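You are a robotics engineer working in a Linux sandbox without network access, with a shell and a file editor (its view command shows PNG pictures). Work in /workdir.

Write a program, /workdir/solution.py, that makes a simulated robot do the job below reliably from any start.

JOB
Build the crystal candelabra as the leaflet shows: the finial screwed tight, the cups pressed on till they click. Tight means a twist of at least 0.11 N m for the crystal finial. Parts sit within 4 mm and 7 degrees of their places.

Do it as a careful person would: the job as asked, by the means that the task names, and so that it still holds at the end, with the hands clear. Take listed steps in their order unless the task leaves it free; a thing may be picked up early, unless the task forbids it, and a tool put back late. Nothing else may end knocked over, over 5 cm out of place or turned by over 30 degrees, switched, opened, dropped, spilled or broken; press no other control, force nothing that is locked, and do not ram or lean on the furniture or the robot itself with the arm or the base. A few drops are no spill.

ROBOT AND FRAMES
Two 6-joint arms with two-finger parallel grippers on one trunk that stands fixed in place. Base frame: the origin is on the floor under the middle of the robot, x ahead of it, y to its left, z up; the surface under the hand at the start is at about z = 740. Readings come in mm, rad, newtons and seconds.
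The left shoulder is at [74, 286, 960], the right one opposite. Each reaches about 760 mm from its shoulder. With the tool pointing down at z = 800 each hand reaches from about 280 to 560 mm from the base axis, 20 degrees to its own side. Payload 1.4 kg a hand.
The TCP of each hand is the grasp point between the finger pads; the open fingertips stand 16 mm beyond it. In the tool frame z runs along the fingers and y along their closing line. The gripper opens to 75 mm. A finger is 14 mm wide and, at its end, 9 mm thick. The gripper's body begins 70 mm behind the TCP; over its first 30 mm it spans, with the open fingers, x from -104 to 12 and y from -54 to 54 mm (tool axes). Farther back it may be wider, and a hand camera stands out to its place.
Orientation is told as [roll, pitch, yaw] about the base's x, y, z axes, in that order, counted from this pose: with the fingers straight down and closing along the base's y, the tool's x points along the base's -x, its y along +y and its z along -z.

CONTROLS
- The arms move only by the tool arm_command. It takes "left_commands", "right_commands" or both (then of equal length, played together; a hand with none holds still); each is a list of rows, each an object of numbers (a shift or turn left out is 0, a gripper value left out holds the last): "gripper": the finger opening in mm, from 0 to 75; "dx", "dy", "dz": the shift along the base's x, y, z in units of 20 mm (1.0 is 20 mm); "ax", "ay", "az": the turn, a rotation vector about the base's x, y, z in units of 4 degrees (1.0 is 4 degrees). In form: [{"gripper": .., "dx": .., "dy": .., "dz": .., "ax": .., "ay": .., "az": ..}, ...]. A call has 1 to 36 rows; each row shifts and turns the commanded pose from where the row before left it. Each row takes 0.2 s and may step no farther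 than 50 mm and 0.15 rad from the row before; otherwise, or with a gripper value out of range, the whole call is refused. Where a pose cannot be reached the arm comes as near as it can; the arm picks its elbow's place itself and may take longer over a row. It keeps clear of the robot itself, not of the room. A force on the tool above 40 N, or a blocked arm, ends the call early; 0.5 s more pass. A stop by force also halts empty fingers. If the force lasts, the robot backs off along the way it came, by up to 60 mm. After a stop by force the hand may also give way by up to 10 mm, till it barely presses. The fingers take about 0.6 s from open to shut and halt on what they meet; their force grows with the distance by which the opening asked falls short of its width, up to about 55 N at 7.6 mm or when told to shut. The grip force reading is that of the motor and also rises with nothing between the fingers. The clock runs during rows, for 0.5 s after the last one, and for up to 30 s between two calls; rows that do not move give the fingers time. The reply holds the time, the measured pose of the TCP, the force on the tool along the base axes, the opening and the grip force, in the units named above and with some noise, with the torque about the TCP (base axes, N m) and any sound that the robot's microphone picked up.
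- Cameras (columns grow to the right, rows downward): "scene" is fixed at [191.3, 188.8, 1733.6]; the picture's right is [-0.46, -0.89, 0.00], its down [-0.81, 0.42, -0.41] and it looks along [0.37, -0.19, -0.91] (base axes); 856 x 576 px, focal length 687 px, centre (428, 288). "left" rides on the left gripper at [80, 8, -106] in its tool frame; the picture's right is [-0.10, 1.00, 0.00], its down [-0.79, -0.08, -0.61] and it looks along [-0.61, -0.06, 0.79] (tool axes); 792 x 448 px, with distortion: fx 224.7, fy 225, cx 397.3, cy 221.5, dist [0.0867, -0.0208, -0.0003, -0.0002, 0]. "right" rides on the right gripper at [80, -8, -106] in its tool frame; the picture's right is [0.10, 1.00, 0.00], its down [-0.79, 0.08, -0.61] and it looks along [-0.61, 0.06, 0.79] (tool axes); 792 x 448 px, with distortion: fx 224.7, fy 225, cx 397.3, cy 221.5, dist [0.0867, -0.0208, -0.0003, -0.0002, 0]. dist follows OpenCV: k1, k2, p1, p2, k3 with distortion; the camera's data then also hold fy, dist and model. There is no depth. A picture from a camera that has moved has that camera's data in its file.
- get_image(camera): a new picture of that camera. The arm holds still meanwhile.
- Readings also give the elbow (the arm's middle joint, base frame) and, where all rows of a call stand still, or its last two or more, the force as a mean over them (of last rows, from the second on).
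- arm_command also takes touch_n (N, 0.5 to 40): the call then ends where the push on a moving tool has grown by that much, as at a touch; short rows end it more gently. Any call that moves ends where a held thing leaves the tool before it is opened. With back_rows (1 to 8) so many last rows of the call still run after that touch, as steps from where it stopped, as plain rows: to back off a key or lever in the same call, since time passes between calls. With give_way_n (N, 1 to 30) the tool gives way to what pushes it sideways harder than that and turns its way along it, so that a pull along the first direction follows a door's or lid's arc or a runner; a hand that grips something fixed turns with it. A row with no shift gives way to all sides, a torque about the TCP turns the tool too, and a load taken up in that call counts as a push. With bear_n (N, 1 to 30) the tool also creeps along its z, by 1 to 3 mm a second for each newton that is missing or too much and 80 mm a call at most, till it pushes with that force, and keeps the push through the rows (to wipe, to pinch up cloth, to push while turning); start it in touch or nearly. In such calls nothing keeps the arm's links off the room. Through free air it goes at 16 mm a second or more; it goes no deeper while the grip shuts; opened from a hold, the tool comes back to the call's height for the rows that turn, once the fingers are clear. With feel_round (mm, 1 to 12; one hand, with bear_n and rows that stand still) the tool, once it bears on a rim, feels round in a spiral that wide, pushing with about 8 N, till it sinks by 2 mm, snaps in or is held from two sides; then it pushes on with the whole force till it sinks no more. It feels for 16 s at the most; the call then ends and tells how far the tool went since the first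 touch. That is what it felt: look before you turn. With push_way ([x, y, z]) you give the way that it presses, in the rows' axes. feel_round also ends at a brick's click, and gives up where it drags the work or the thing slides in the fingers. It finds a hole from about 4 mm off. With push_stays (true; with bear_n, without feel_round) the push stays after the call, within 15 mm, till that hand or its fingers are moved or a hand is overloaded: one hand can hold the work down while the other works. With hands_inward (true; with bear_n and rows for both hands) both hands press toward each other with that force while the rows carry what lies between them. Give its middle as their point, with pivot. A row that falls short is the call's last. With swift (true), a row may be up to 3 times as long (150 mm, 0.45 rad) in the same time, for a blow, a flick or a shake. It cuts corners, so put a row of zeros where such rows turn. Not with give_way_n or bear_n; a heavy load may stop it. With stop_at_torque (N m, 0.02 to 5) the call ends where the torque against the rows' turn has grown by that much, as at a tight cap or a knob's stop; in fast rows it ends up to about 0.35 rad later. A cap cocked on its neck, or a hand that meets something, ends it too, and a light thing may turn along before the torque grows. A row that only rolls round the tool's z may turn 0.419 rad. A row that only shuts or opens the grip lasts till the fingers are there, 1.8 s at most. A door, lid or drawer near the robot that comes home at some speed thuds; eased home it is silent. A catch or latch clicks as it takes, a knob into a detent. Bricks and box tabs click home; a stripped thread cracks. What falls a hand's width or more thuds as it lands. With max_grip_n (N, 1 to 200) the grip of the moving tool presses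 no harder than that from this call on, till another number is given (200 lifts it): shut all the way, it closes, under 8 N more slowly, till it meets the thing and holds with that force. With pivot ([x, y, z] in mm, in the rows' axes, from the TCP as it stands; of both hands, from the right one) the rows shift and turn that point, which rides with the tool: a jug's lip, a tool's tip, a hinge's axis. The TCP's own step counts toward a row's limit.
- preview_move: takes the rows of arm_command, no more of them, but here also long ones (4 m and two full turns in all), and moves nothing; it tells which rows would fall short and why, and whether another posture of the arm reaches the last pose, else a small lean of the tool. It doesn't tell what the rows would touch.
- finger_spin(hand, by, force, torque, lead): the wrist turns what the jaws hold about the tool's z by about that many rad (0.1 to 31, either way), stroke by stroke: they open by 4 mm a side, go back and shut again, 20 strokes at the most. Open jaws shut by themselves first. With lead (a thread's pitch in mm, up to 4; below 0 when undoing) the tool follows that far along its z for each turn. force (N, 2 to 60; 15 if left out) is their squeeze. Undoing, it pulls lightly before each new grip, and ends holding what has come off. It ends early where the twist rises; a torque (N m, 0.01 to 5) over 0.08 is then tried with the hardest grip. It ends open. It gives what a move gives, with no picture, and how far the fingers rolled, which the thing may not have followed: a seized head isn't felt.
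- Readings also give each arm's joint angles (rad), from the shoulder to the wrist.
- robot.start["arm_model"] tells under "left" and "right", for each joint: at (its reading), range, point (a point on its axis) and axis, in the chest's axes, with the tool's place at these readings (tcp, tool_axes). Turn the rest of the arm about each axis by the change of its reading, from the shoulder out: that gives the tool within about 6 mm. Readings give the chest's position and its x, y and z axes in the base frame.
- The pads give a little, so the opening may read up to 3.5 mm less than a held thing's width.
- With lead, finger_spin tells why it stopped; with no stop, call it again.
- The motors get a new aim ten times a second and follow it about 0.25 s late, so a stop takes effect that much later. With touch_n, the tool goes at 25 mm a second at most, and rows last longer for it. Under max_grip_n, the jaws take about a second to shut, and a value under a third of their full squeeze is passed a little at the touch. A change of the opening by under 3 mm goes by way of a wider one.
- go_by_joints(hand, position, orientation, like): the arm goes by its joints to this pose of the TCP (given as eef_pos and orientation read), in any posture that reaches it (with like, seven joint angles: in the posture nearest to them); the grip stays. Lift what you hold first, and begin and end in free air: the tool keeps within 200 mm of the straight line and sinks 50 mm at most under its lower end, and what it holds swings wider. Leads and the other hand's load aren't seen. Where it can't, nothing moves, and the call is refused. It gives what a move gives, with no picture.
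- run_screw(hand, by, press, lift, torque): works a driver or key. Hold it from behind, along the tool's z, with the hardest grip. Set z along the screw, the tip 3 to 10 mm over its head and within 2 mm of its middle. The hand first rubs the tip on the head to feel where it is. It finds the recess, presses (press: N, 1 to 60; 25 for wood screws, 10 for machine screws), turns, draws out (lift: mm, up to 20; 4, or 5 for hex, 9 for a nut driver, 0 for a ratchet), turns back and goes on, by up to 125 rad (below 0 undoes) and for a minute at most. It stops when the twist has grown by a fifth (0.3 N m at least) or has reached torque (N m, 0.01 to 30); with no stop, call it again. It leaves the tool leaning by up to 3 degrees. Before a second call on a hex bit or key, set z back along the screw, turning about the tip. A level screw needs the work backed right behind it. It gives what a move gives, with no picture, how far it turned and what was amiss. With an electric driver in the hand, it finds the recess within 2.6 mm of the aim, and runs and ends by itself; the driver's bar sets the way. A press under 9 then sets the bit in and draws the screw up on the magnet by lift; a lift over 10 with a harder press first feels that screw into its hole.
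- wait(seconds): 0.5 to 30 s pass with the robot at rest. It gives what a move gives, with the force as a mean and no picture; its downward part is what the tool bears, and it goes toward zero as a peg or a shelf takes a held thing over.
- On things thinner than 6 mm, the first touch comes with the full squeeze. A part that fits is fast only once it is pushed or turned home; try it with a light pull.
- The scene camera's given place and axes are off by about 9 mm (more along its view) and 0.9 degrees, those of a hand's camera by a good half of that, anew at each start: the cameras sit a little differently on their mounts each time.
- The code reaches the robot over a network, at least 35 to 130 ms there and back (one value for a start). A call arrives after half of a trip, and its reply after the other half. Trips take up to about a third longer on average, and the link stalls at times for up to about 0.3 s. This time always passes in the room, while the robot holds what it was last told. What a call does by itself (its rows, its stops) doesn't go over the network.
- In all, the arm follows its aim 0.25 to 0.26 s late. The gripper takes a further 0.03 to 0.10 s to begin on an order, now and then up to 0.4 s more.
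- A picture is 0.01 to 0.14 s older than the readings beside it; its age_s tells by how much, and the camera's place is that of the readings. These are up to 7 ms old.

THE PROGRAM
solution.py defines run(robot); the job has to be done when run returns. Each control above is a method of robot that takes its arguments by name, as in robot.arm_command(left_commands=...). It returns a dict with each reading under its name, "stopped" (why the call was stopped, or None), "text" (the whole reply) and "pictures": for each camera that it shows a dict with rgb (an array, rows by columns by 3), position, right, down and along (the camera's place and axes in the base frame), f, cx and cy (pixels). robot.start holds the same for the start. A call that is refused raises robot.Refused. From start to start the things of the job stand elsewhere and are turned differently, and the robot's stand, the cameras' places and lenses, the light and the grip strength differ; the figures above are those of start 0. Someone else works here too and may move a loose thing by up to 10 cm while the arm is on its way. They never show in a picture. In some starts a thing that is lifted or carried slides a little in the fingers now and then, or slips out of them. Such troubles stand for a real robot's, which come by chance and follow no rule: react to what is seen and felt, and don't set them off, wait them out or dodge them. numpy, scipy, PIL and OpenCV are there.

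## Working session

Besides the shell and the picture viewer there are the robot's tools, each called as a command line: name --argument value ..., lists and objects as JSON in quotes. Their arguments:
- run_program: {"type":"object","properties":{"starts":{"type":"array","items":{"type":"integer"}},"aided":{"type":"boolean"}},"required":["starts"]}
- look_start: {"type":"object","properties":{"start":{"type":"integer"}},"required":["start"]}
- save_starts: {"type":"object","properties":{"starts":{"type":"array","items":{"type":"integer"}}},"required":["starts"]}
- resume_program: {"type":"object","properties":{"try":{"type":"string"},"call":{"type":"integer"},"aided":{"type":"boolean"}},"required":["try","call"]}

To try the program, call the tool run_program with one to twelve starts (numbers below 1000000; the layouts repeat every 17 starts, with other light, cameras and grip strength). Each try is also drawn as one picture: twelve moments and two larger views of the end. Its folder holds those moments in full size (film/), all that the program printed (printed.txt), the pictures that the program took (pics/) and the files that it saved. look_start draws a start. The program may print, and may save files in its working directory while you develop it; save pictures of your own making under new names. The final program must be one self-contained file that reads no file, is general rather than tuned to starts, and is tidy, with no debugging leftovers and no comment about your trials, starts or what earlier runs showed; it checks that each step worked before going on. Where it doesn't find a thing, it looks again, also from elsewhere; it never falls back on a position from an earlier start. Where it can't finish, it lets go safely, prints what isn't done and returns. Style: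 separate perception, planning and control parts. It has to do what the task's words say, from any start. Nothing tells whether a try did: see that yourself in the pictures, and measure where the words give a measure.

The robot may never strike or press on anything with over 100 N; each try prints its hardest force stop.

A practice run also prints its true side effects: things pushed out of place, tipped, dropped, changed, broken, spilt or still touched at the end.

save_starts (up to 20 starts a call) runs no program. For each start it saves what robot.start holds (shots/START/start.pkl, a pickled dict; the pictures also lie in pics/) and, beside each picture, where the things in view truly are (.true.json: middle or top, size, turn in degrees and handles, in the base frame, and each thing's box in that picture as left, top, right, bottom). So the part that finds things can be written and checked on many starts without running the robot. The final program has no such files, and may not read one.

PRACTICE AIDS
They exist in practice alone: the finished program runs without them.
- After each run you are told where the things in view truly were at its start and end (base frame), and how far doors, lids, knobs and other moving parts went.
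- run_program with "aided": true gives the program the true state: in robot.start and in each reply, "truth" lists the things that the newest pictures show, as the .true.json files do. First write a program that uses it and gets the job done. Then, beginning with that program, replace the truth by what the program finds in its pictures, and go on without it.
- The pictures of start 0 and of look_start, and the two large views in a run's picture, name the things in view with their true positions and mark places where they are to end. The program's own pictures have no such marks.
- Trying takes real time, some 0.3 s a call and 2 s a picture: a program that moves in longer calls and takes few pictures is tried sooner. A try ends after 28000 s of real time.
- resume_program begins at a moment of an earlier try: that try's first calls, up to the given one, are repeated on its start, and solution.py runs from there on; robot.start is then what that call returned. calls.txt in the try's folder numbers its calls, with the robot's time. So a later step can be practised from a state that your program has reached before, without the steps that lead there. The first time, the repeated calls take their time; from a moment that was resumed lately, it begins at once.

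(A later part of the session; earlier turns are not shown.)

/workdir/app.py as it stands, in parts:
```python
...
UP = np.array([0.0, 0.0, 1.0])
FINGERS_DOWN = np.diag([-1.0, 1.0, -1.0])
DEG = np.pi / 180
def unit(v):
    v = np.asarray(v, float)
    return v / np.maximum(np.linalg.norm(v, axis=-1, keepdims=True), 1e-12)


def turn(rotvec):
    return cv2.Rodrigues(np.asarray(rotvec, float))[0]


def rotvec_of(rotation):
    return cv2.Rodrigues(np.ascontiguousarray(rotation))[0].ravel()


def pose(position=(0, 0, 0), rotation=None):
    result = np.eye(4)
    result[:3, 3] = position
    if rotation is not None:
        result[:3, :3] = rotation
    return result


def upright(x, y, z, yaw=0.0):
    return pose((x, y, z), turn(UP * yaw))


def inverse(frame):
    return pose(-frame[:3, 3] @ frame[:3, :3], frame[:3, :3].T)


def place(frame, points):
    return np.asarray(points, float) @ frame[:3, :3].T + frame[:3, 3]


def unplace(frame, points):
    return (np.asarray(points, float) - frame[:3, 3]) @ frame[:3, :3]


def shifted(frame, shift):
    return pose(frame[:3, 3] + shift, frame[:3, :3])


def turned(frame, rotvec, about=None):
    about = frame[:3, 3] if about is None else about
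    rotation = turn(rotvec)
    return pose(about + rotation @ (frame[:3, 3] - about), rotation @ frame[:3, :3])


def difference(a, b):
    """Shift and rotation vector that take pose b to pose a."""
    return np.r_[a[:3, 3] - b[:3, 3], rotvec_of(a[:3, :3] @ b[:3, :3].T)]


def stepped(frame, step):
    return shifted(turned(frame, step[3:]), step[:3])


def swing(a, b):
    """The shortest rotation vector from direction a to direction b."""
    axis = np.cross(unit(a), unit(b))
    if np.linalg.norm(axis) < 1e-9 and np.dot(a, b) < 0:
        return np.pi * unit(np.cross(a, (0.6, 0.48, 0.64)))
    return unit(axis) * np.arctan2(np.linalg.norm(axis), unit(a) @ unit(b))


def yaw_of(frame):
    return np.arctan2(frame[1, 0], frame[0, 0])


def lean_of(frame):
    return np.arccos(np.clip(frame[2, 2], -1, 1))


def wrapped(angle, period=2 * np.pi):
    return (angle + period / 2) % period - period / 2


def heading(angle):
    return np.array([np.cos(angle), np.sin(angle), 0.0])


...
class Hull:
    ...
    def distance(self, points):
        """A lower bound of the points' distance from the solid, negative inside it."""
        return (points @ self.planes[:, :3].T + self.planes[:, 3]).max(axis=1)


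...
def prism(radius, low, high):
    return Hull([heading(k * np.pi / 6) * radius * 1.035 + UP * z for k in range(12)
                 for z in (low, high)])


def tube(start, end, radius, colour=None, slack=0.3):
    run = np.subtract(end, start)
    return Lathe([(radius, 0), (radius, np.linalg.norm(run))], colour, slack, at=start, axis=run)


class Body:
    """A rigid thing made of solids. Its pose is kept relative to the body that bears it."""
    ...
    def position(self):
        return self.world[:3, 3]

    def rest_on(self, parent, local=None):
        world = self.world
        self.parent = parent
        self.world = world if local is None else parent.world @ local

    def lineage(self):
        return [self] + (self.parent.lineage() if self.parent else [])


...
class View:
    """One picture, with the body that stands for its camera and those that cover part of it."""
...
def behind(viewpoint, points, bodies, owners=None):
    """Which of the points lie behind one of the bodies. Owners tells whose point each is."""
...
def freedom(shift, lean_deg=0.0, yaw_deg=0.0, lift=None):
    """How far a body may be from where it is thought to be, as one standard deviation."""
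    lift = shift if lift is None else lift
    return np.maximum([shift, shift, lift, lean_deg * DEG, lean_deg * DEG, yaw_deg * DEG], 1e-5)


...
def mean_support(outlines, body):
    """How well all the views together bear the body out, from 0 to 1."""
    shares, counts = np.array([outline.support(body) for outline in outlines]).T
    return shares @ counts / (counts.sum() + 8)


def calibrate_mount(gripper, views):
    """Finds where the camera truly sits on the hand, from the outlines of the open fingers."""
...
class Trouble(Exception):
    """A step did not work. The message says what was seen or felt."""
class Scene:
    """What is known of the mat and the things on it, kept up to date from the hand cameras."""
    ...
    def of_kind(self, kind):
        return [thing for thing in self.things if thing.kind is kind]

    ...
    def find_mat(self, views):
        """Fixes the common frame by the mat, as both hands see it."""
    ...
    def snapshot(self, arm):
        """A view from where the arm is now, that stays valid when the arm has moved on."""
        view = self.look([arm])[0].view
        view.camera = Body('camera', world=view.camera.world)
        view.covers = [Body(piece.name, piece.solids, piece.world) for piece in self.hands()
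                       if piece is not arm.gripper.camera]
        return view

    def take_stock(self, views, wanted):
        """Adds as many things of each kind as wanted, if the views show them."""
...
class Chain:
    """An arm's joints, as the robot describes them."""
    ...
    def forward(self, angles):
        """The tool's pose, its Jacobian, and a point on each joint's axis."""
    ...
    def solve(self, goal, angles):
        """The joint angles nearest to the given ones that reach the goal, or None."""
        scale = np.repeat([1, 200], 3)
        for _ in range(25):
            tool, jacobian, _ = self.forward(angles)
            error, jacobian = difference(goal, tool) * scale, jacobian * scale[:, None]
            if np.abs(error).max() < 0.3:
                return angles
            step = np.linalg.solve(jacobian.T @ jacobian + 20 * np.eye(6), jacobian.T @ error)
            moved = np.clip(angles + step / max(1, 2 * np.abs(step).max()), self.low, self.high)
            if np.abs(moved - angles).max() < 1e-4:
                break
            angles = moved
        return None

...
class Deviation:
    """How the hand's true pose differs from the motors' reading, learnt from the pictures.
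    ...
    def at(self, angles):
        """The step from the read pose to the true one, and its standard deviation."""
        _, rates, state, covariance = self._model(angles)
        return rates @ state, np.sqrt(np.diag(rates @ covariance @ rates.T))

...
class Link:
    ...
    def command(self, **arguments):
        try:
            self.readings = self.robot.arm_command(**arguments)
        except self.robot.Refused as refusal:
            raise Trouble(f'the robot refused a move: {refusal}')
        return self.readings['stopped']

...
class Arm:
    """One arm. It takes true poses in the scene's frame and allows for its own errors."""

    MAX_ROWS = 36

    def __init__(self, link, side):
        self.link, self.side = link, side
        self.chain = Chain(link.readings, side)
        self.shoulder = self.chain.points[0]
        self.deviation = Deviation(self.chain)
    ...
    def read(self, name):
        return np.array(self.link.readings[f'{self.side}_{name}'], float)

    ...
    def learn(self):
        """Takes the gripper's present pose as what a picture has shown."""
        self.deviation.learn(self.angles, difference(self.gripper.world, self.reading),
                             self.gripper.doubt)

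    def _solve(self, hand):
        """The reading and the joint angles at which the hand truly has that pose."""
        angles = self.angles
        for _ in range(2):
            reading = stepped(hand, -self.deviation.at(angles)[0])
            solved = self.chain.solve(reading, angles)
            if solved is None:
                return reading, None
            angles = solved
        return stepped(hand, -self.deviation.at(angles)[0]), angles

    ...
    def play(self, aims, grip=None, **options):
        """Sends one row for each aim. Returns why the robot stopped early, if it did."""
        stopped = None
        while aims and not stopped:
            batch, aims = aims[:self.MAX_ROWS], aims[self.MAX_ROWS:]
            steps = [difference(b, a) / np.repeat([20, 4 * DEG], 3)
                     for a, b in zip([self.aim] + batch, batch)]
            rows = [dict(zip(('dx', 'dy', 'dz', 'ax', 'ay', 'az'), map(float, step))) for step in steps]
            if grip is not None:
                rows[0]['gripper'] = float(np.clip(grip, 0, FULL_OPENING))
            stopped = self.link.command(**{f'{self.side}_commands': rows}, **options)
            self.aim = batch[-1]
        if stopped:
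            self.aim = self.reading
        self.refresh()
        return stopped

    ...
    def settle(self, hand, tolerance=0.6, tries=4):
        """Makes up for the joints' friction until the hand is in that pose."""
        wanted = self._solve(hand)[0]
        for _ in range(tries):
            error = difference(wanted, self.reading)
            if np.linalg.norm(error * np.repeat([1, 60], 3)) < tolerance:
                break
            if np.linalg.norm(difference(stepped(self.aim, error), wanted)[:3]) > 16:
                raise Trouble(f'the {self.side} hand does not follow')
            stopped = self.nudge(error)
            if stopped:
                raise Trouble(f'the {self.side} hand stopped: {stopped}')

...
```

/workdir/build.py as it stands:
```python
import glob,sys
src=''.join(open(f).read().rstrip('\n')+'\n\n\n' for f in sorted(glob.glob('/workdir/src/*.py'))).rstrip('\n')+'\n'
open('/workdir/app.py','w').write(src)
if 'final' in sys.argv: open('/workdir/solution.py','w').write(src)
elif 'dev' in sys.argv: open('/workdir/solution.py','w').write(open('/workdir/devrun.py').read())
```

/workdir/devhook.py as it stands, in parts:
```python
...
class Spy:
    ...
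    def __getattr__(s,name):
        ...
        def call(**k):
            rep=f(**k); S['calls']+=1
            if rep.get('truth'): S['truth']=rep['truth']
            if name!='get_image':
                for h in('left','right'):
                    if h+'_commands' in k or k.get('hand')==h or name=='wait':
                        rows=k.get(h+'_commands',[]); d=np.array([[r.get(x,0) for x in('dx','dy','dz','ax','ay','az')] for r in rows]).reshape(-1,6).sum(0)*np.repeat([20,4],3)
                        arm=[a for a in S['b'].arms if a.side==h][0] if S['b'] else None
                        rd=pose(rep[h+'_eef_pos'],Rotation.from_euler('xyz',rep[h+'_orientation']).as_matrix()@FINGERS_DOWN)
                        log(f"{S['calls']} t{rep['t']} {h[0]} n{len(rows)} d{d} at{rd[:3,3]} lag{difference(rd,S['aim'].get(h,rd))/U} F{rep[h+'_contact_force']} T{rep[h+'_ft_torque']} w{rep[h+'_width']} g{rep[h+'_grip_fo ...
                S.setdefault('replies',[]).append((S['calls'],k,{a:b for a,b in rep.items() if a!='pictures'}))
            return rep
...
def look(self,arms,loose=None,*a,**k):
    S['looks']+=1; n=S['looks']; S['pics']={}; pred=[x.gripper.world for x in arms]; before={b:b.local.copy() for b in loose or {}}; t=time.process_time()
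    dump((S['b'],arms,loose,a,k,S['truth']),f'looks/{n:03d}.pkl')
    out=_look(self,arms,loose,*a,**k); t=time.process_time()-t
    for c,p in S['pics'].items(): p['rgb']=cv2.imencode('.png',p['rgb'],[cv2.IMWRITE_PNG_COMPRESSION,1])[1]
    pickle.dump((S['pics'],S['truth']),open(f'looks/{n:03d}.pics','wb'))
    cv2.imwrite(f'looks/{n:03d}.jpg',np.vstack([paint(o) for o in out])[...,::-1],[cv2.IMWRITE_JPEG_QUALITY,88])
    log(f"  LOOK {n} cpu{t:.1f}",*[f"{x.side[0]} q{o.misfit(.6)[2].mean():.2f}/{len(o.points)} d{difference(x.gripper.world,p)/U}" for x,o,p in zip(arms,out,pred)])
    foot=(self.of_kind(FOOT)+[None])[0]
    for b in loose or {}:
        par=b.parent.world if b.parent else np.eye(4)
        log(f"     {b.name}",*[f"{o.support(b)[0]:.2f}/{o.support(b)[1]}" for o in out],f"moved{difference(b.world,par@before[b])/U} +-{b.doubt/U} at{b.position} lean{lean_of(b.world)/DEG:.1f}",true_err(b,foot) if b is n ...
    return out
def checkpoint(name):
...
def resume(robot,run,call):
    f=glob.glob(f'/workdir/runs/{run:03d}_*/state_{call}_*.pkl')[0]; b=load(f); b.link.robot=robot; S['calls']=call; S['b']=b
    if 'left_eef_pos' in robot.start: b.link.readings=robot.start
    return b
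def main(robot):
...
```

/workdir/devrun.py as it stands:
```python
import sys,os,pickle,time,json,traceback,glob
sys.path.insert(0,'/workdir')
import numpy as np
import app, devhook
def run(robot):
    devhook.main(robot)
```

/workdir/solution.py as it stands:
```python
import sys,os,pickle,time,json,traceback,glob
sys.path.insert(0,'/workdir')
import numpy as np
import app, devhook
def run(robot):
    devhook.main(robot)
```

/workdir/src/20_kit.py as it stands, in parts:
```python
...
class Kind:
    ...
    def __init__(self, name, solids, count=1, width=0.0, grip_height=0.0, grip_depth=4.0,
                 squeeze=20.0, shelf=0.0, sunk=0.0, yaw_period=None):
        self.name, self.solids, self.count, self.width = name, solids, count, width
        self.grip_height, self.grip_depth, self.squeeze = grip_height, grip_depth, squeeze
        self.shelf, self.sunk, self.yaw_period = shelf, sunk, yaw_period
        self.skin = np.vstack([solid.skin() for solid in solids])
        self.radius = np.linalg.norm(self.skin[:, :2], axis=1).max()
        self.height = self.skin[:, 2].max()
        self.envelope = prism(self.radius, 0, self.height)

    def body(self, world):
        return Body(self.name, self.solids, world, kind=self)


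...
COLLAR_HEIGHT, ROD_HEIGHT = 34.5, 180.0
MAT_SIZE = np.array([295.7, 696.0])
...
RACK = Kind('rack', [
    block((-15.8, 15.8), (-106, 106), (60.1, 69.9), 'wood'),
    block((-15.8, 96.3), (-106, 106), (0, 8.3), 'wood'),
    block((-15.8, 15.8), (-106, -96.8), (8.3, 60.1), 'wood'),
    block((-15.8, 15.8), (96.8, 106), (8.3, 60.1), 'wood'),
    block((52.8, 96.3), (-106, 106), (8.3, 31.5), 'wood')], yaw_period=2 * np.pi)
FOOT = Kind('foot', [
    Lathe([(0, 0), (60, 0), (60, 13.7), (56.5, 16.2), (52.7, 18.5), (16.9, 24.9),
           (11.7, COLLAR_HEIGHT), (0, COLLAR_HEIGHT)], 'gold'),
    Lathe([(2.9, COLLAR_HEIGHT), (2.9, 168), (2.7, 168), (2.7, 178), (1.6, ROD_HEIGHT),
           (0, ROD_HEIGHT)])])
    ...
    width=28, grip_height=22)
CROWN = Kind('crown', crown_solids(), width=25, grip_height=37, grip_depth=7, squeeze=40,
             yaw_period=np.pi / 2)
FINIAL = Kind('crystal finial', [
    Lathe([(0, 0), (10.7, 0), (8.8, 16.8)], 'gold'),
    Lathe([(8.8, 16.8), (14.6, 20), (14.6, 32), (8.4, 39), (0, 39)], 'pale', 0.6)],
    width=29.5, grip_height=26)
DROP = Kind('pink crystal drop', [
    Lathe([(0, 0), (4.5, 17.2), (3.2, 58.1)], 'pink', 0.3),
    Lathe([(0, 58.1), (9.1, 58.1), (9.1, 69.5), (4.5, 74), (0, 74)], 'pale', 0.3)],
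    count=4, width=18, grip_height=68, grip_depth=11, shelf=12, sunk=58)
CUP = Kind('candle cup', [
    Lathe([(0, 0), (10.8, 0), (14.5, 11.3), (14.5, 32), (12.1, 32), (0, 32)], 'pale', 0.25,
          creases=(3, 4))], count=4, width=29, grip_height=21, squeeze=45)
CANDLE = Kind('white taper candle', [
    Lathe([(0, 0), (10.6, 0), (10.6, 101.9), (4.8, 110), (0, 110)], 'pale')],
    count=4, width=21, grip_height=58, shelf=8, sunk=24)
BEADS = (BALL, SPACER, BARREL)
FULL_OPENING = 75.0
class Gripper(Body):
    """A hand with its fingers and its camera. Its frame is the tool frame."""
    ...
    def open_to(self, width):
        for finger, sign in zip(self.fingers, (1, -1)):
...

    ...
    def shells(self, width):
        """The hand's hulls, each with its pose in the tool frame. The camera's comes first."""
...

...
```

```bash
cd /workdir
cat > src/50_plan.py <<'E'
# ========================================================================= planning

LOOK_HEIGHT, HOVER = 55.0, 14.0


def tool_axes(yaw, tilt):
    """The fingers pointing down, tilted forward and then turned about the vertical."""
    return turn(UP * yaw) @ turn((0, -tilt, 0)) @ FINGERS_DOWN


def grip_on(kind, yaw, tilt):
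    """The pose of the hand that holds a part, in the part's frame."""
    axes = tool_axes(yaw, tilt)
    return pose(UP * kind.grip_height - axes[:, 2] * kind.grip_depth, axes)


def raised(frame, height):
    return shifted(frame, UP * height)


def drawn_back(frame, distance):
    return frame @ pose((0, 0, -distance))


def between(start, end, spacing):
    """Poses from start to end at about that spacing, a degree counting as 5 mm."""
    step = difference(end, start)
    count = int(np.ceil(max(np.linalg.norm(step[:3]), 290 * np.linalg.norm(step[3:]), 1) / spacing))
    return [stepped(start, step * k / count) for k in range(1, count + 1)]


def carrying(hand, part, goal):
    """The hand's pose that brings the part which it holds to the goal, with the least turn."""
    held = hand @ part.local
    hand = turned(hand, swing(held[:3, 2], goal[:3, 2]), held[:3, 3])
    if part.kind.yaw_period:
        twist = wrapped(yaw_of(goal) - yaw_of(hand @ part.local), part.kind.yaw_period)
        hand = turned(hand, UP * twist, held[:3, 3])
    return shifted(hand, goal[:3, 3] - held[:3, 3])


class Space:
    """The room that one hand has among the things, the other arm and further points."""

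    LEAST_STRAIN = 0.68

    def __init__(self, scene, arm, opening=None, leave=(), other_arm=True, points=()):
        gripper = arm.gripper
        self.scene, self.arm = scene, arm
        self.shells = gripper.shells(arm.width if opening is None else opening)
        clouds = [np.reshape(points, (-1, 3))]
        for thing in scene.things:
            if thing.parent is gripper and thing not in leave:
                self.shells += [(thing.local, hull) for hull in thing.kind.envelope]
            elif thing not in leave:
                clouds.append(place(thing.world, thing.kind.skin))
        for other in scene.arms:
            if other_arm and other is not arm:
                clouds.append(other.skin(other.gripper.world))
        self.points = np.vstack(clouds)
        self.corners = np.vstack([place(frame, hull.corners) for frame, hull in self.shells])

    def clearance(self, hand, enough=30.0):
        """The distance from the hand in that pose to the nearest thing, or to the leaflet."""
        points = unplace(hand, self.points)
        beyond = unplace(self.scene.mat.world, place(hand, self.corners))[:, 0].max()
        nearest = min(enough, MAT_SIZE[0] / 2 + 70 - beyond)
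        for frame, hull in self.shells:
            offsets = points - place(frame, hull.centre)
            near = np.einsum('ij,ij->i', offsets, offsets) < (hull.radius + nearest) ** 2
            if near.any():
                nearest = min(nearest, hull.distance(unplace(frame, points[near])).min())
        return nearest

    def height(self, hand):
        return place(hand, self.corners)[:, 2].min() - self.scene.level

    def strain(self, poses):
        """A cost for working in these poses: high near the joints' stops or near other things."""
        gap, margin = 25.0, 0.5
        for hand in poses[::-1]:
            gap = self.clearance(hand, gap)
            if gap < 1.5 or self.height(hand) < -1:
                return np.inf
        for hand in (poses[0], poses[-2], poses[-1]):
            margin = min(margin, self.arm.margin(hand))
            if margin < 0.02:
                return np.inf
        return 0.1 / margin + 12 / gap

    def route(self, goal):
        """The shortest clear way to the goal through a few raised or drawn-in poses."""
        start = self.arm.gripper.world
        gap = min(16, self.clearance(start) - 1, self.clearance(goal) - 1)
        floor = min(20, self.height(start) - 1, self.height(goal) - 1)
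        inward = [unit((self.arm.shoulder - end[:3, 3]) * (1, 1, 0)) for end in (start, goal)]
        tops = max(start[2, 3], goal[2, 3]) + np.array([0, 35, 70, 120])
        sides = [[end] + [shifted(end, UP * max(top - end[2, 3], 0) + way * back)
                          for top in (0, *tops) for back in (0, 70, 140) if top > end[2, 3] or back]
                 for end, way in zip((start, goal), inward)]
        ways = [[start, a, b, goal] for a in sides[0] for b in sides[1]]
        ways.sort(key=lambda way: sum(np.linalg.norm(a[:3, 3] - b[:3, 3]) + 10 * (a is not b)
                                      for a, b in zip(way, way[1:])))
        known = {}

        def clear(a, b):
            if (id(a), id(b)) not in known:
                known[id(a), id(b)] = a is b or (
                    all(self.height(hand) > floor and self.clearance(hand, 17) > gap
                        for hand in between(a, b, 14))
                    and all(self.arm.margin(hand) > 0 for hand in between(a, b, 90)))
            return known[id(a), id(b)]

        for _, a, b, _ in ways:
            if clear(start, a) and clear(b, goal) and clear(a, b):
                return [hand for hand in (a, b) if hand is not start and hand is not goal] + [goal]
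        raise Trouble(f'the {self.arm.side} hand has no clear way')


class Seat:
    """A place for one part of a kind on the thing that bears it.

    The part's base enters depth above its place. Tilts lists the hand's tilts, the best first.
    """

    def __init__(self, kind, bearer, local, depth, tilts):
        self.kind, self.bearer, self.local, self.depth = kind, bearer, local, depth
        self.tilts = np.array(tilts) * DEG
        self.part = None

    def frame(self, height=0.0):
        return self.bearer.world @ self.local @ pose(UP * height)

    def point(self, height=0.0):
        return self.frame(height)[:3, 3]

    def release(self, tilt):
        """How far above its place the part is let go, for the rod must not meet the hand."""
        if self.kind not in BEADS:
            return 2.0 if self.kind is DROP else 0.0
        room = 56 / np.cos(tilt) + self.kind.grip_height + self.kind.grip_depth * np.cos(tilt)
        return max(0.0, self.depth - room)


class Stance:
    """Which arm moves a part, how its hand is tilted against the part, and its yaw at either end."""

    def __init__(self, arm, tilt, pick_yaw, seat_yaw):
        self.arm, self.tilt, self.pick_yaw, self.seat_yaw = arm, tilt, pick_yaw, seat_yaw


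def pick_poses(part, yaw, tilt):
    grip = part.world @ grip_on(part.kind, yaw, tilt)
    return [raised(grip, max(LOOK_HEIGHT, part.kind.sunk + 15)), raised(grip, 25), grip]


def seat_poses(seat, yaw, tilt):
    grip = grip_on(seat.kind, yaw, tilt)
    low, high = seat.frame(seat.release(tilt)) @ grip, seat.frame(seat.depth + HOVER) @ grip
    return [high, *between(high, low, 30), drawn_back(low, 45)]


def bearing(arm, point):
    return np.arctan2(*(point - arm.shoulder)[1::-1])


def easy_yaws(arm, frame):
    """Yaws in the frame at which the arm may hold its hand, each with its cost."""
    ahead = bearing(arm, frame[:3, 3]) - yaw_of(frame)
    return [(0.5 * off ** 2, ahead + off) for off in sorted(np.arange(-72, 73, 12) * DEG, key=abs)]


def least_strained(space, yaws, poses_at):
    """Of the yaws, cheapest first, the one with the least cost and strain, after that sum."""
    best = (np.inf, None)
    for cost, yaw in yaws:
        if cost + Space.LEAST_STRAIN < best[0]:
            best = min(best, (cost + space.strain(poses_at(yaw)), yaw), key=lambda pair: pair[0])
    return best


def choose_stance(scene, part, seat):
    """The easiest way for either arm to take the part to its seat."""
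    kind, best = part.kind, (np.inf, None)
    for arm in sorted(scene.arms, key=lambda arm: np.linalg.norm(part.position - arm.shoulder)):
        crossing = max(0, -part.position[1] * np.sign(arm.shoulder[1])) / 50
        at_part = Space(scene, arm, kind.width + 20, [part], other_arm=False)
        at_seat = Space(scene, arm, kind.width + 12, [part], other_arm=False)
        for rank, tilt in enumerate(seat.tilts):
            cost = crossing + 0.15 * rank
            pairs = [(easy_yaws(arm, part.world), easy_yaws(arm, seat.frame()))]
            if kind.yaw_period:
                middle = pairs[0][1][0][1]
                pairs = [([(pick_cost, yaw)], [(0.5 * off ** 2, middle + off)])
                         for pick_cost, yaw in pairs[0][0]
                         for off in [wrapped(yaw - middle, kind.yaw_period)]]
            for picks, seatings in pairs:
                if cost + picks[0][0] + seatings[0][0] + 2 * Space.LEAST_STRAIN >= best[0]:
                    continue
                seating, seat_yaw = least_strained(at_seat, seatings, lambda yaw: seat_poses(seat, yaw, tilt))
                if np.isfinite(seating):
                    picking, yaw = least_strained(at_part, picks, lambda yaw: pick_poses(part, yaw, tilt))
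                    if cost + seating + picking < best[0]:
                        best = (cost + seating + picking, Stance(arm, tilt, yaw, seat_yaw))
    if best[1] is None:
        raise Trouble(f'no hand can take the {part.name} to its place')
    best[1].cost = best[0]
    return best[1]


def choose_watch_pose(scene, arm, worker, poses, opening, points):
    """A pose from which the arm's camera sees the points across the working hand's line of sight.

    The working hand goes through the poses, and works in the first.
    """
    target = points.mean(axis=0)
    swept = np.vstack([worker.skin(hand, opening) for hand in poses])
    space = Space(scene, arm, FULL_OPENING, other_arm=False, points=np.vstack([swept, points]))
    covers = [Body('', [hull], poses[0] @ frame) for frame, hull in worker.gripper.shells(opening)]
    covers += [thing for thing in scene.things if worker.gripper not in thing.lineage()]
    other_sight = unit((target - place(poses[0], worker.gripper.camera.local[:3, 3])) * (1, 1, 0))
    options = [arm.gripper.world]
    for yaw in bearing(arm, target) + np.array([-60, -40, -20, 0, 20, 40, 60]) * DEG:
        for tilt, back, up in ((25, 70, 50), (25, 105, 70), (35, 80, 30), (35, 115, 50),
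                               (35, 150, 70), (35, 190, 80)):
            options.append(pose(target - heading(yaw) * back + UP * up, tool_axes(yaw, tilt * DEG)))
    costs = []
    for hand in options:
        eye = hand @ arm.gripper.camera.local
        sight = target - eye[:3, 3]
        costs.append(np.linalg.norm(sight) / 120 + 2.5 * (unit(sight * (1, 1, 0)) @ other_sight) ** 2
                     + 6 * (1 - unit(sight) @ eye[:3, 2]) - 0.4 * (hand is options[0]))
    best = (np.inf, None)
    for i in np.argsort(costs):
        hand = options[i]
        if costs[i] < best[0] and space.clearance(hand) > 25 and arm.margin(hand) > 0.03:
            own = [Body('', [hull], hand @ frame) for frame, hull in arm.gripper.shells(FULL_OPENING)[1:]]
            hidden = behind(place(hand, arm.gripper.camera.local[:3, 3]), points, covers + own)
            best = min(best, (costs[i] + 3 * hidden.mean(), hand), key=lambda option: option[0])
    if best[1] is None:
        raise Trouble(f'the {arm.side} hand finds no place to watch from')
    return best[1]


def stroke_range(space, seat, tilt):
    """The widest run of yaws through which the hand can turn a part on its seat."""
    yaws = bearing(space.arm, seat.point()) - yaw_of(seat.frame()) + np.arange(-60, 61, 10) * DEG
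    hands = [seat.frame(4) @ grip_on(seat.kind, yaw, tilt) for yaw in yaws]
    free = [space.arm.margin(hand) > 0.08 and space.clearance(hand) > 8 for hand in hands]
    runs = [(j - i, yaws[i], yaws[j]) for i in range(len(yaws)) for j in range(i + 2, len(yaws))
            if all(free[i:j + 1])]
    if not runs:
        raise Trouble(f'there is no room to turn the {seat.kind.name}')
    return max(runs)[1:]
E
cat > src/60_control.py <<'E'
# ========================================================================== control


class Link:
    """The robot, its latest readings, and what its microphone has heard."""

    def __init__(self, robot):
        self.robot, self.readings, self.heard = robot, robot.start, []

    def _take(self, reply):
        self.readings = reply
        self.heard += [line for line in reply['text'].split('\n') if line.startswith('heard')]

    def command(self, **arguments):
        """Returns why the move ended early or fell short, if it did."""
        try:
            self._take(self.robot.arm_command(**arguments))
        except self.robot.Refused as refusal:
            raise Trouble(f'the robot refused a move: {refusal}')
        short = [line for line in self.readings['text'].split('\n') if 'out of reach' in line]
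        return self.readings['stopped'] or ' '.join(short)

    def wait(self, seconds):
        self._take(self.robot.wait(seconds=seconds))

    def hears(self, sound):
        return any(sound in line for line in self.heard)

    def picture(self, camera):
        return self.robot.get_image(camera=camera)['pictures'][camera]


class Arm:
    """One arm. It takes true poses in the scene's frame and allows for its own errors."""

    MAX_ROWS = 36
    STIFFNESS = np.array([80.0, 80, 80, 10, 10, 10])
    FRICTION_LAG = np.array([3.0, 7, 6, 10, 3, 3]) / 1000

    def __init__(self, link, side):
        self.link, self.side = link, side
        self.chain = Chain(link.readings, side)
        self.shoulder = self.chain.points[0]
        self.deviation = Deviation(self.chain)
        self.aim = self.reading
        picture = link.readings['pictures'][side]
        axes = turn(rotvec_of(np.array([picture[key] for key in ('right', 'down', 'along')]).T))
        self.gripper = Gripper(side, self.reading, pose(picture['position'], axes))

    def read(self, name):
        return np.array(self.link.readings[f'{self.side}_{name}'], float)

    @property
    def reading(self):
        return pose(self.read('eef_pos'),
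                    Rotation.from_euler('xyz', self.read('orientation')).as_matrix() @ FINGERS_DOWN)

    @property
    def angles(self):
        return self.read('joint angles')[self.chain.used]

    @property
    def width(self):
        return float(self.read('width'))

    def refresh(self):
        self.gripper.world = stepped(self.reading, self.deviation.at(self.angles)[0])
        self.gripper.open_to(self.width)

    def doubt(self):
        return 1.5 * self.deviation.at(self.angles)[1] + freedom(0.7, 0.15, 0.15)

    def learn(self):
        """Takes the gripper's present pose as what a picture has shown."""
        self.deviation.learn(self.angles, difference(self.gripper.world, self.reading),
                             self.gripper.doubt)

    def _solve(self, hand):
        """The reading and the joint angles at which the hand truly has that pose."""
        angles = self.angles
        for _ in range(2):
            reading = stepped(hand, -self.deviation.at(angles)[0])
            solved = self.chain.solve(reading, angles)
            if solved is None:
                return reading, None
            angles = solved
        return stepped(hand, -self.deviation.at(angles)[0]), angles

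    def margin(self, hand):
        angles = self.chain.solve(stepped(hand, -difference(self.gripper.world, self.reading)), self.angles)
        return -1.0 if angles is None else self.chain.margin(angles)

    def skin(self, hand, opening=None):
        """Points on the hand and the forearm, with the hand in that pose."""
        points = place(hand, self.gripper.skin(self.width if opening is None else opening))
        angles = self._solve(hand)[1]
        if angles is None:
            return points
        elbow, wrist = self.chain.forward(angles)[2][2:4]
        return np.vstack([points, tube(elbow, wrist, 50).skin()])

    def _joint_step(self, angles, change):
        return difference(self.chain.forward(angles + change)[0], self.chain.forward(angles)[0])

    def spring(self, push):
        """The step of the aim that makes the hand push straight down with that force."""
        jacobian = self.chain.forward(self.angles)[1]
        return self._joint_step(self.angles, -push / 1000 * jacobian[2] / self.STIFFNESS)

    def play(self, aims, grip=None, **options):
        """Sends one row for each aim."""
        while aims:
            batch, aims = aims[:self.MAX_ROWS], aims[self.MAX_ROWS:]
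            steps = [difference(b, a) / np.repeat([20, 4 * DEG], 3)
                     for a, b in zip([self.aim] + batch, batch)]
            rows = [dict(zip(('dx', 'dy', 'dz', 'ax', 'ay', 'az'), map(float, step))) for step in steps]
            if grip is not None:
                rows[0]['gripper'] = float(np.clip(grip, 0, FULL_OPENING))
            stopped = self.link.command(**{f'{self.side}_commands': rows}, **options)
            self.aim = self.reading if stopped else batch[-1]
            self.refresh()
            if stopped:
                raise Trouble(f'the {self.side} hand stopped: {stopped}')

    def move(self, poses, pace=30.0, grip=None, push=0.0, **options):
        """Goes through the poses by at most pace a row, aiming ahead by what friction holds back."""
        aims, before = [self.aim], self.angles
        spring = self.spring(push)
        for hand in poses:
            reading, angles = self._solve(hand)
            if angles is not None:
                lag = np.clip(angles - before, -self.FRICTION_LAG, self.FRICTION_LAG)
                reading, before = stepped(reading, self._joint_step(angles, lag)), angles
            aims += between(aims[-1], stepped(reading, spring), pace)
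        if len(aims) > 3:
            aims.insert(-1, stepped(aims[-2], 0.7 * difference(aims[-1], aims[-2])))
            aims.insert(1, stepped(aims[0], 0.3 * difference(aims[1], aims[0])))
        self.play(aims[1:], grip, **options)

    def nudge(self, step, pace=8.0):
        """Moves the aim by that shift, and that turn if one is given."""
        self.play(between(self.aim, stepped(self.aim, np.r_[step, np.zeros(6 - len(step))]), pace))

    def steer(self, body, goal, sideways, upwards=1.5):
        """Works against friction until the body, which rides on the hand, is that near the goal."""
        tolerance, before = np.array([sideways, sideways, upwards]), np.full(3, np.inf)
        origin = self.aim[:3, 3]
        for _ in range(10):
            error = goal - body.position
            if np.linalg.norm(error[:2]) < sideways and abs(error[2]) < upwards:
                return
            if np.isinf(before).all():
                origin = origin + error
            elif np.linalg.norm(self.aim[:3, 3] - origin) > 18:
                break
            stuck = (np.abs(error - before) < 0.25) & (np.abs(error) > 0.6 * tolerance)
            step = error + 0.6 * np.sign(error) * stuck
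            if abs(error[2]) < upwards:
                step[2] = min(error[2], 0)
            self.nudge(step)
            before = error
        if np.linalg.norm((goal - body.position) / tolerance) > 2.5:
            raise Trouble(f'the {self.side} hand does not get to its place')

    def set_grip(self, width, **options):
        self.play([self.aim], width, **options)
E
python3 - <<'E'
p='/workdir/src/20_kit.py'; s=open(p).read()
s=s.replace("self.envelope = prism(self.radius, 0, self.height)","self.envelope = [prism(self.radius, 0, self.height)]")
s=s.replace("squeeze=20.0, shelf","squeeze=40.0, shelf").replace(" squeeze=40,\n             yaw_period=np.pi / 2)"," yaw_period=np.pi / 2)").replace(", squeeze=45)",")")
open(p,'w').write(s)
E
cat > src/70_job.py <<'E'
# ========================================================================== the job


class Builder:
    """Takes the leaflet's steps one by one, and checks each."""

    def __init__(self, robot):
        self.link = Link(robot)
        self.arms = [Arm(self.link, side) for side in ('left', 'right')]
        self.scene = Scene(self.link, self.arms)
        self.seats = []

    def other(self, arm):
        return self.arms[arm is self.arms[0]]

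    def travel(self, arm, goal, grip=None):
        space = Space(self.scene, arm, None if grip is None else max(grip, arm.width))
        loaded = [thing for thing in self.scene.things if thing.parent is arm.gripper]
        arm.move(space.route(goal), 26 if loaded else 40, grip, -sum(t.kind.weight for t in loaded))

    def prepare(self):
        """Calibrates the cameras, and finds the mat and the kit."""
        scene, pictures = self.scene, self.link.readings['pictures']
        views = [View(pictures[arm.side], arm.gripper.camera) for arm in self.arms]
        for arm, view in zip(self.arms, views):
            if calibrate_mount(arm.gripper, [view]) < 0.5:
                raise Trouble(f'the {arm.side} fingers are not made out')
        if not scene.find_mat(views):
            raise Trouble('the mat is not found')
        views = []
        for across in (230, 110):
            for arm, sign in zip(self.arms, (1, -1)):
                spot = place(scene.mat.world, (-110 if across > 200 else -130, sign * across, 215))
                yaw = yaw_of(scene.mat.world) - sign * (0 if across > 200 else 10 * DEG)
                self.travel(arm, pose(spot, tool_axes(yaw, 18 * DEG)), 20)
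            views += [scene.snapshot(arm) for arm in self.arms]
        scene.take_stock(views, {kind: kind.count for kind in (FOOT, RACK, CROWN, DROP, CANDLE, FINIAL, CUP) + BEADS})
        self.lay_out()

    def lay_out(self):
        self.foot, self.crown = self.scene.of_kind(FOOT)[0], self.scene.of_kind(CROWN)[0]
        height, self.seats = COLLAR_HEIGHT, []
        for kind in BEADS + (CROWN,):
            self.seats.append(Seat(kind, self.foot, pose(UP * height), ROD_HEIGHT - height,
                                   (35, 40, 30) if kind is CROWN else (45, 40, 35, 30)))
            height += kind.height
        self.seats.append(Seat(FINIAL, self.foot, pose(UP * height), ROD_HEIGHT - height, (40, 35, 45)))

    def pick(self, stance, part):
        arm, kind = stance.arm, part.kind
        self.travel(arm, pick_poses(part, stance.pick_yaw, stance.tilt)[0], kind.width + 20)
        outlines = self.scene.look([arm], {part: freedom(4, 0, 3 if kind.yaw_period else 0, lift=0)}, (16, 8, 3))
        if mean_support(outlines, part) < Scene.SEEN:
            raise Trouble(f'the {part.name} is not where it was')
        grip = pick_poses(part, stance.pick_yaw, stance.tilt)[-1]
        arm.move([raised(grip, 35), raised(grip, 3)], 14)
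        arm.steer(arm.gripper, grip[:3, 3], 1.0, 1.2)
        arm.set_grip(0, max_grip_n=kind.squeeze)
        if abs(arm.width - kind.width) > 5:
            raise Trouble(f'the fingers closed to {arm.width} mm on the {part.name}')
        part.rest_on(arm.gripper)
        part.local[1, 3] = 0
        arm.move([raised(arm.gripper.world, kind.sunk + 25)], 10, push=-kind.weight)

    def observe(self, part, seat, slip):
        """Looks with both cameras how the part lies in the hand, and where its seat is."""
        loose = {self.foot: freedom(1, 0.25, lift=0),
                 part: freedom(slip, slip, slip if part.kind.yaw_period else 0)}
        if self.foot in self.crown.lineage():
            loose[self.crown] = freedom(0.4, 0.4, 2)
        outlines = self.scene.look(self.arms, loose)
        if mean_support(outlines, part) < Scene.SEEN:
            raise Trouble(f'the {part.name} is not seen in the hand')

    def align(self, arm, part, seat):
        """Brings the part that the hand holds to just over where it enters its seat."""
        self.observe(part, seat, 2.5)
        arm.move([carrying(arm.gripper.world, part, seat.frame(seat.depth + 6))], 8, push=-part.kind.weight)
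        arm.steer(part, seat.point(seat.depth + 4), 0.7, 2)
        self.observe(part, seat, 1)
        arm.steer(part, seat.point(seat.depth + 1.8), 0.5, 1.2)
        print('aligned', part.position - seat.point(seat.depth), lean_of(part.world) / DEG)

    def height_over(self, part, seat):
        return unplace(seat.frame(), part.position)[2]

    def bring(self, part, seat):
        stance = choose_stance(self.scene, part, seat)
        arm, kind = stance.arm, part.kind
        print(part.name, arm.side, np.round(np.degrees([stance.tilt, stance.pick_yaw + yaw_of(part.world), stance.seat_yaw + yaw_of(seat.frame())])), round(stance.cost, 2))
        poses = seat_poses(seat, stance.seat_yaw, stance.tilt)
        points = np.array([seat.point(seat.depth + height) for height in np.linspace(-10, 25, 8)])
        watch = choose_watch_pose(self.scene, self.other(arm), arm, [poses[0], *poses[-2:], *pick_poses(part, stance.pick_yaw, stance.tilt)[::2]],
                                  kind.width + 12, np.vstack([points + 8 * heading(a) for a in range(0, 6)]))
        if watch is not self.other(arm).gripper.world:
            self.travel(self.other(arm), watch, FULL_OPENING)
        self.pick(stance, part)
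        self.travel(arm, carrying(poses[0], part, seat.frame(seat.depth + HOVER)))
        self.align(arm, part, seat)
        return stance

    def slide(self, stance, part, seat):
        arm = stance.arm
        arm.nudge(-8 * UP, 2.5)
        print('entered', self.height_over(part, seat) - seat.depth)
        if self.height_over(part, seat) > seat.depth - 3.5:
            raise Trouble(f'the {part.name} does not enter')
        low = seat.release(stance.tilt)
        while self.height_over(part, seat) > low + 2:
            height = self.height_over(part, seat)
            step = min(height - low, 35 if height < seat.depth - 15 else 14)
            arm.nudge(np.r_[0.5 * (seat.point(height) - part.position)[:2], -step], 7)
            if self.height_over(part, seat) > height - step + 8:
                raise Trouble(f'the {part.name} sticks')

    def let_go(self, arm, part, seat):
        arm.set_grip(part.kind.width + 12)
        twist = yaw_of(inverse(seat.frame()) @ part.world)
        part.rest_on(seat.bearer, seat.local @ upright(0, 0, 0, twist))
        arm.move([drawn_back(arm.gripper.world, 45)], 16)
        self.observe(part, seat, 1.5)
        seat.part = part

    def thread(self, seat):
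        part = self.scene.of_kind(seat.kind)[0]
        stance = self.bring(part, seat)
        self.slide(stance, part, seat)
        self.let_go(stance.arm, part, seat)
E
python3 - <<'E'
p='/workdir/src/20_kit.py'; s=open(p).read()
s=s.replace("sunk=0.0, yaw_period=None):","sunk=0.0, yaw_period=None, weight=0.0):").replace("self.shelf, self.sunk, self.yaw_period = shelf, sunk, yaw_period","self.shelf, self.sunk, self.yaw_period, self.weight = shelf, sunk, yaw_period, weight")
s=s.replace("grip_depth=7, yaw_period=np.pi / 2)","grip_depth=7, yaw_period=np.pi / 2,\n             weight=1.8)")
open(p,'w').write(s)
p='/workdir/devhook.py'; s=open(p).read()
s=s.replace("    if 'left_eef_pos' in robot.start: b.link.readings=robot.start","    if 'left_eef_pos' in robot.start: b.link.readings=robot.start\n    b.link.heard=[]")
s=s.replace("[l for l in rep['text'].split('\\n') if any(x in l.lower() for x in('sound','click','thud','heard','crack'))]","[l for l in rep['text'].split('\\n') if not l.startswith(('t:','left_','right_','chest')) and 'joints allow' not in l]")
open(p,'w').write(s)
E
grep -n "CROWN = " -A2 src/20_kit.py
cat > plan.py <<'E'
from devhook import *
def go(robot):
    b=resume(robot,7,8); b.lay_out()
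    for s in b.seats[:4]:
        b.thread(s); checkpoint(s.kind.name.split()[-2 if ' bead' in s.kind.name else -1])
    b.bring(b.scene.of_kind(FINIAL)[0],b.seats[4]); checkpoint('finial')
E
python3 build.py dev
```

```text
73:CROWN = Kind('crown', crown_solids(), width=25, grip_height=37, grip_depth=7, yaw_period=np.pi / 2,
74-             weight=1.8)
75-FINIAL = Kind('crystal finial', [
```

resume_program --try "007_start0" --call 8 --aided true

```text
start 0: the program ran to its end; ended at 30 s after 13 calls; force stops 0; side effects: none; picture: runs/011_start0/film.png
truly, at the start (base frame, mm): candelabra foot middle [495.0, -5.0, 838.0], turned -90.0 degrees; crystal ball bead middle [390.0, 295.0, 765.0], turned -90.0 degrees; rhinestone spacer middle [390.0, 220.0, 754.0], turned -90.0 degrees; pink barrel bead middle [390.0, 150.0, 770.0], turned -90.0 degrees; candelabra crown middle [540.0, 230.0, 770.0], turned -45.0 degrees; pink crystal drop middle [535.0, -150.0, 797.0], turned -90.0 degrees; white taper candle middle [610.0, -150.0, 811.0], turned -90.0 degrees; pink crystal drop middle [535.0, -205.0, 797.0], turned -90.0 degrees; white taper candle middle [610.0, -205.0, 811.0], turned -90.0 degrees; pink crystal drop middle [535.0, -260.0, 797.0], turned -90.0 degrees; white taper candle middle [610.0, -260.0, 811.0], turned -90.0 degrees; pink crystal drop middle [535.0, -315.0, 797.0], turned -90.0 degrees; white taper candle middle [610.0, -315.0, 811.0], turned -90.0 degrees; crystal finial middle [383.0, -230.0, 767.0], turned 180.0 degrees; candle cup middle [455.0, -150.0, 764.0], turned 180.0 degrees; candle cup middle [455.0, -205.0, 764.0], turned 180.0 degrees
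truly, at the end (base frame, mm): candelabra foot middle [495.0, -5.0, 838.0], turned -90.0 degrees; crystal ball bead middle [460.0, 201.0, 768.0], turned -139.0 degrees; rhinestone spacer middle [390.0, 220.0, 754.0], turned -90.0 degrees; pink barrel bead middle [390.0, 150.0, 770.0], turned -90.0 degrees; candelabra crown middle [540.0, 230.0, 770.0], turned -44.0 degrees; pink crystal drop middle [535.0, -150.0, 797.0], turned -90.0 degrees; white taper candle middle [610.0, -150.0, 811.0], turned -90.0 degrees; pink crystal drop middle [535.0, -205.0, 797.0], turned -90.0 degrees; white taper candle middle [610.0, -205.0, 811.0], turned -90.0 degrees; pink crystal drop middle [535.0, -260.0, 797.0], turned -90.0 degrees; white taper candle middle [610.0, -260.0, 811.0], turned -90.0 degrees; pink crystal drop middle [535.0, -315.0, 797.0], turned -90.0 degrees; white taper candle middle [610.0, -315.0, 811.0], turned -90.0 degrees; crystal finial middle [383.0, -230.0, 767.0], turned 180.0 degrees; candle cup middle [455.0, -150.0, 764.0], turned 180.0 degrees; candle cup middle [455.0, -205.0, 764.0], turned 180.0 degrees
crystal ball bead left [ 45. -14. -35.] 2.56
Traceback (most recent call last):
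  File "/workdir/devhook.py", line 96, in main
    try: g['go'](Spy(robot))
         ~~~~~~~^^^^^^^^^^^^
  File "<string>", line 5, in go
  File "/workdir/app.py", line 1557, in thread
    stance = self.bring(part, seat)
  File "/workdir/app.py", line 1529, in bring
    self.travel(arm, carrying(poses[0], part, seat.frame(seat.depth + HOVER)))
    ~~~~~~~~~~~^^^^^^^^^^^^^^^^^^^^^^^^^^^^^^^^^^^^^^^^^^^^^^^^^^^^^^^^^^^^^^^
  File "/workdir/app.py", line 1450, in travel
    arm.move(space.route(goal), 26 if loaded else 40, grip, -sum(t.kind.weight for t in loaded))
    ~~~~~~~~^^^^^^^^^^^^^^^^^^^^^^^^^^^^^^^^^^^^^^^^^^^^^^^^^^^^^^^^^^^^^^^^^^^^^^^^^^^^^^^^^^^^
  File "/workdir/app.py", line 1401, in move
    self.play(aims[1:], grip, **options)
    ~~~~~~~~~^^^^^^^^^^^^^^^^^^^^^^^^^^^
  File "/workdir/devhook.py", line 17, in play
    S['aim'][self.side]=aims[-1]; return _play(self,aims,*a,**k)
                                         ~~~~~^^^^^^^^^^^^^^^^^^
  File "/workdir/app.py", line 1386, in play
    raise Trouble(f'the {self.side} hand stopped: {stopped}')
app.Trouble: the left hand stopped: stopped in row 10 (left hand): the held thing left the tool; the commanded pose is now the measured one

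checkpoint end call 21 t 29.5 real 18
```

```bash
cd /workdir; cut -c1-260 runs/011_start0/dev.log | head -24
```

```text
## crystal ball bead left [ 45. -14. -35.] 2.56
9 t12.1 r n6 d[  3.4  34.7  48.5   6.6 -16.7  23.7] at[ 372.2  -84.  1007.3] lag[ 2.1 -0.4 -1.7 -0.2  0.3 -0.3] F[1.1, 0.0, -0.9] T[-0.01, -0.04, -0.01] w75.0 g0.0   
10 t14.6 l n9 d[  25.6  197.1 -137.7   -3.5  -27.5   -4.2] at[395.  294.6 833.9] lag[ 2.3 -1.6  3.5  0.1 -0.3  0.3] F[0.1, 0.3, 2.1] T[0.01, 0.05, -0.01] w58.2 g0.0   
  LOOK 1 cpu1.0 l q0.72/1054 d[ 5.1 -1.3 -1.8  0.1  0.   0.1]
     crystal ball bead 0.84/82 moved[0.2 0.4 0.  0.  0.  0. ] +-[0.3 0.2 0.  0.  0.  0. ] at[386.5 291.  746.7] lean0.0 err[-2.5 -1.1 -0. ] true[390.0, 295.0, 765.0] tilt0 yaw-90.0
12 t17.9 l n7 d[ -8.1   0.9 -55.1  -0.1   1.   -0. ] at[385.2 296.8 775.9] lag[ 0.7 -0.3  0.6 -0.  -0.   0. ] F[-1.3, -0.9, 1.4] T[-0.02, 0.04, 0.02] w58.2 g0.0   
13 t18.8 l n1 d[ 1.3  0.4 -1.6  0.   0.   0. ] at[384.1 297.4 773.1] lag[-1.7 -0.1 -0.6 -0.1  0.4 -0.1] F[-0.7, 0.0, 0.6] T[0.0, 0.06, 0.04] w58.2 g0.0   
14 t19.6 l n1 d[ 2.4 -0.2  0.   0.   0.   0. ] at[388.5 297.4 773.8] lag[ 0.4  0.1  0.1 -0.   0.1  0.1] F[-1.5, -0.3, 0.9] T[0.03, -0.03, -0.02] w58.2 g0.1   
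15 t20.4 l n1 d[-2.1 -0.2  0.   0.   0.   0. ] at[387.5 296.8 773.6] lag[ 1.4 -0.3 -0.1 -0.   0.1  0.1] F[0.7, 0.3, 1.2] T[-0.01, 0.02, -0.01] w58.2 g0.0   
16 t21.3 l n1 d[-1.1  0.4  0.   0.   0.   0. ] at[385.1 296.8 772.3] lag[ 0.1 -0.7 -1.4 -0.1  0.3  0. ] F[-0.3, 0.8, -0.6] T[0.01, 0.01, -0.01] w58.2 g0.1   
17 t22.1 l n1 d[1.3 0.4 1.9 0.  0.  0. ] at[385.4 298.2 773.8] lag[-1.   0.3 -1.8 -0.2  0.5  0. ] F[-1.2, 0.3, -0.5] T[0.04, -0.03, 0.02] w58.2 g0.1   
18 t23.0 l n1 d[ 1.1 -0.9  0.   0.   0.   0. ] at[386.9 297.1 774.4] lag[-0.6  0.1 -1.2 -0.1  0.3 -0. ] F[0.6, 0.5, 1.0] T[0.0, 0.03, -0.01] w58.2 g0.1   
19 t24.7 l n1 d[0. 0. 0. 0. 0. 0.] at[387.6 297.7 774.7] lag[ 0.1  0.7 -0.9 -0.2  0.2  0.1] F[0.7, 0.5, 0.8] T[0.02, 0.01, 0.01] w37.9 g35.2 {'max_grip_n': 40.0}  
20 t26.8 l n5 d[ 2.2  0.9 26.9 -0.2 -0.1 -0. ] at[386.5 298.1 798.1] lag[-3.2  0.2 -4.4 -0.1  0.8  0.2] F[0.0, -0.1, -0.3] T[0.0, -0.02, 0.01] w37.8 g28.7   
21 t29.5 l n18 d[ 102.1 -307.3  166.7   -0.6    0.6  -21.7] at[415.5 154.4 894.6] lag[-76.3 163.8 -74.6   0.2  -0.7  10.2] F[-1.3, 0.1, -1.2] T[0.01, 0.06, -0.01] w0.0 g23.8  stopped in row 10 (left hand): the held thing left the tool; the commanded pose is no
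## Traceback (most recent call last):
  File "/workdir/devhook.py", line 96, in main
    try: g['go'](Spy(robot))
         ~~~~~~~^^^^^^^^^^^^
  File "<string>", line 5, in go
  File "/workdir/app.py", line 1557, in thread
    stance = self.bring(part, seat)
  File "/workdir/app.py", line 1529, in bring
    self.travel(arm, carrying(poses[0], part, seat.frame(seat.depth + HOVER)))
```

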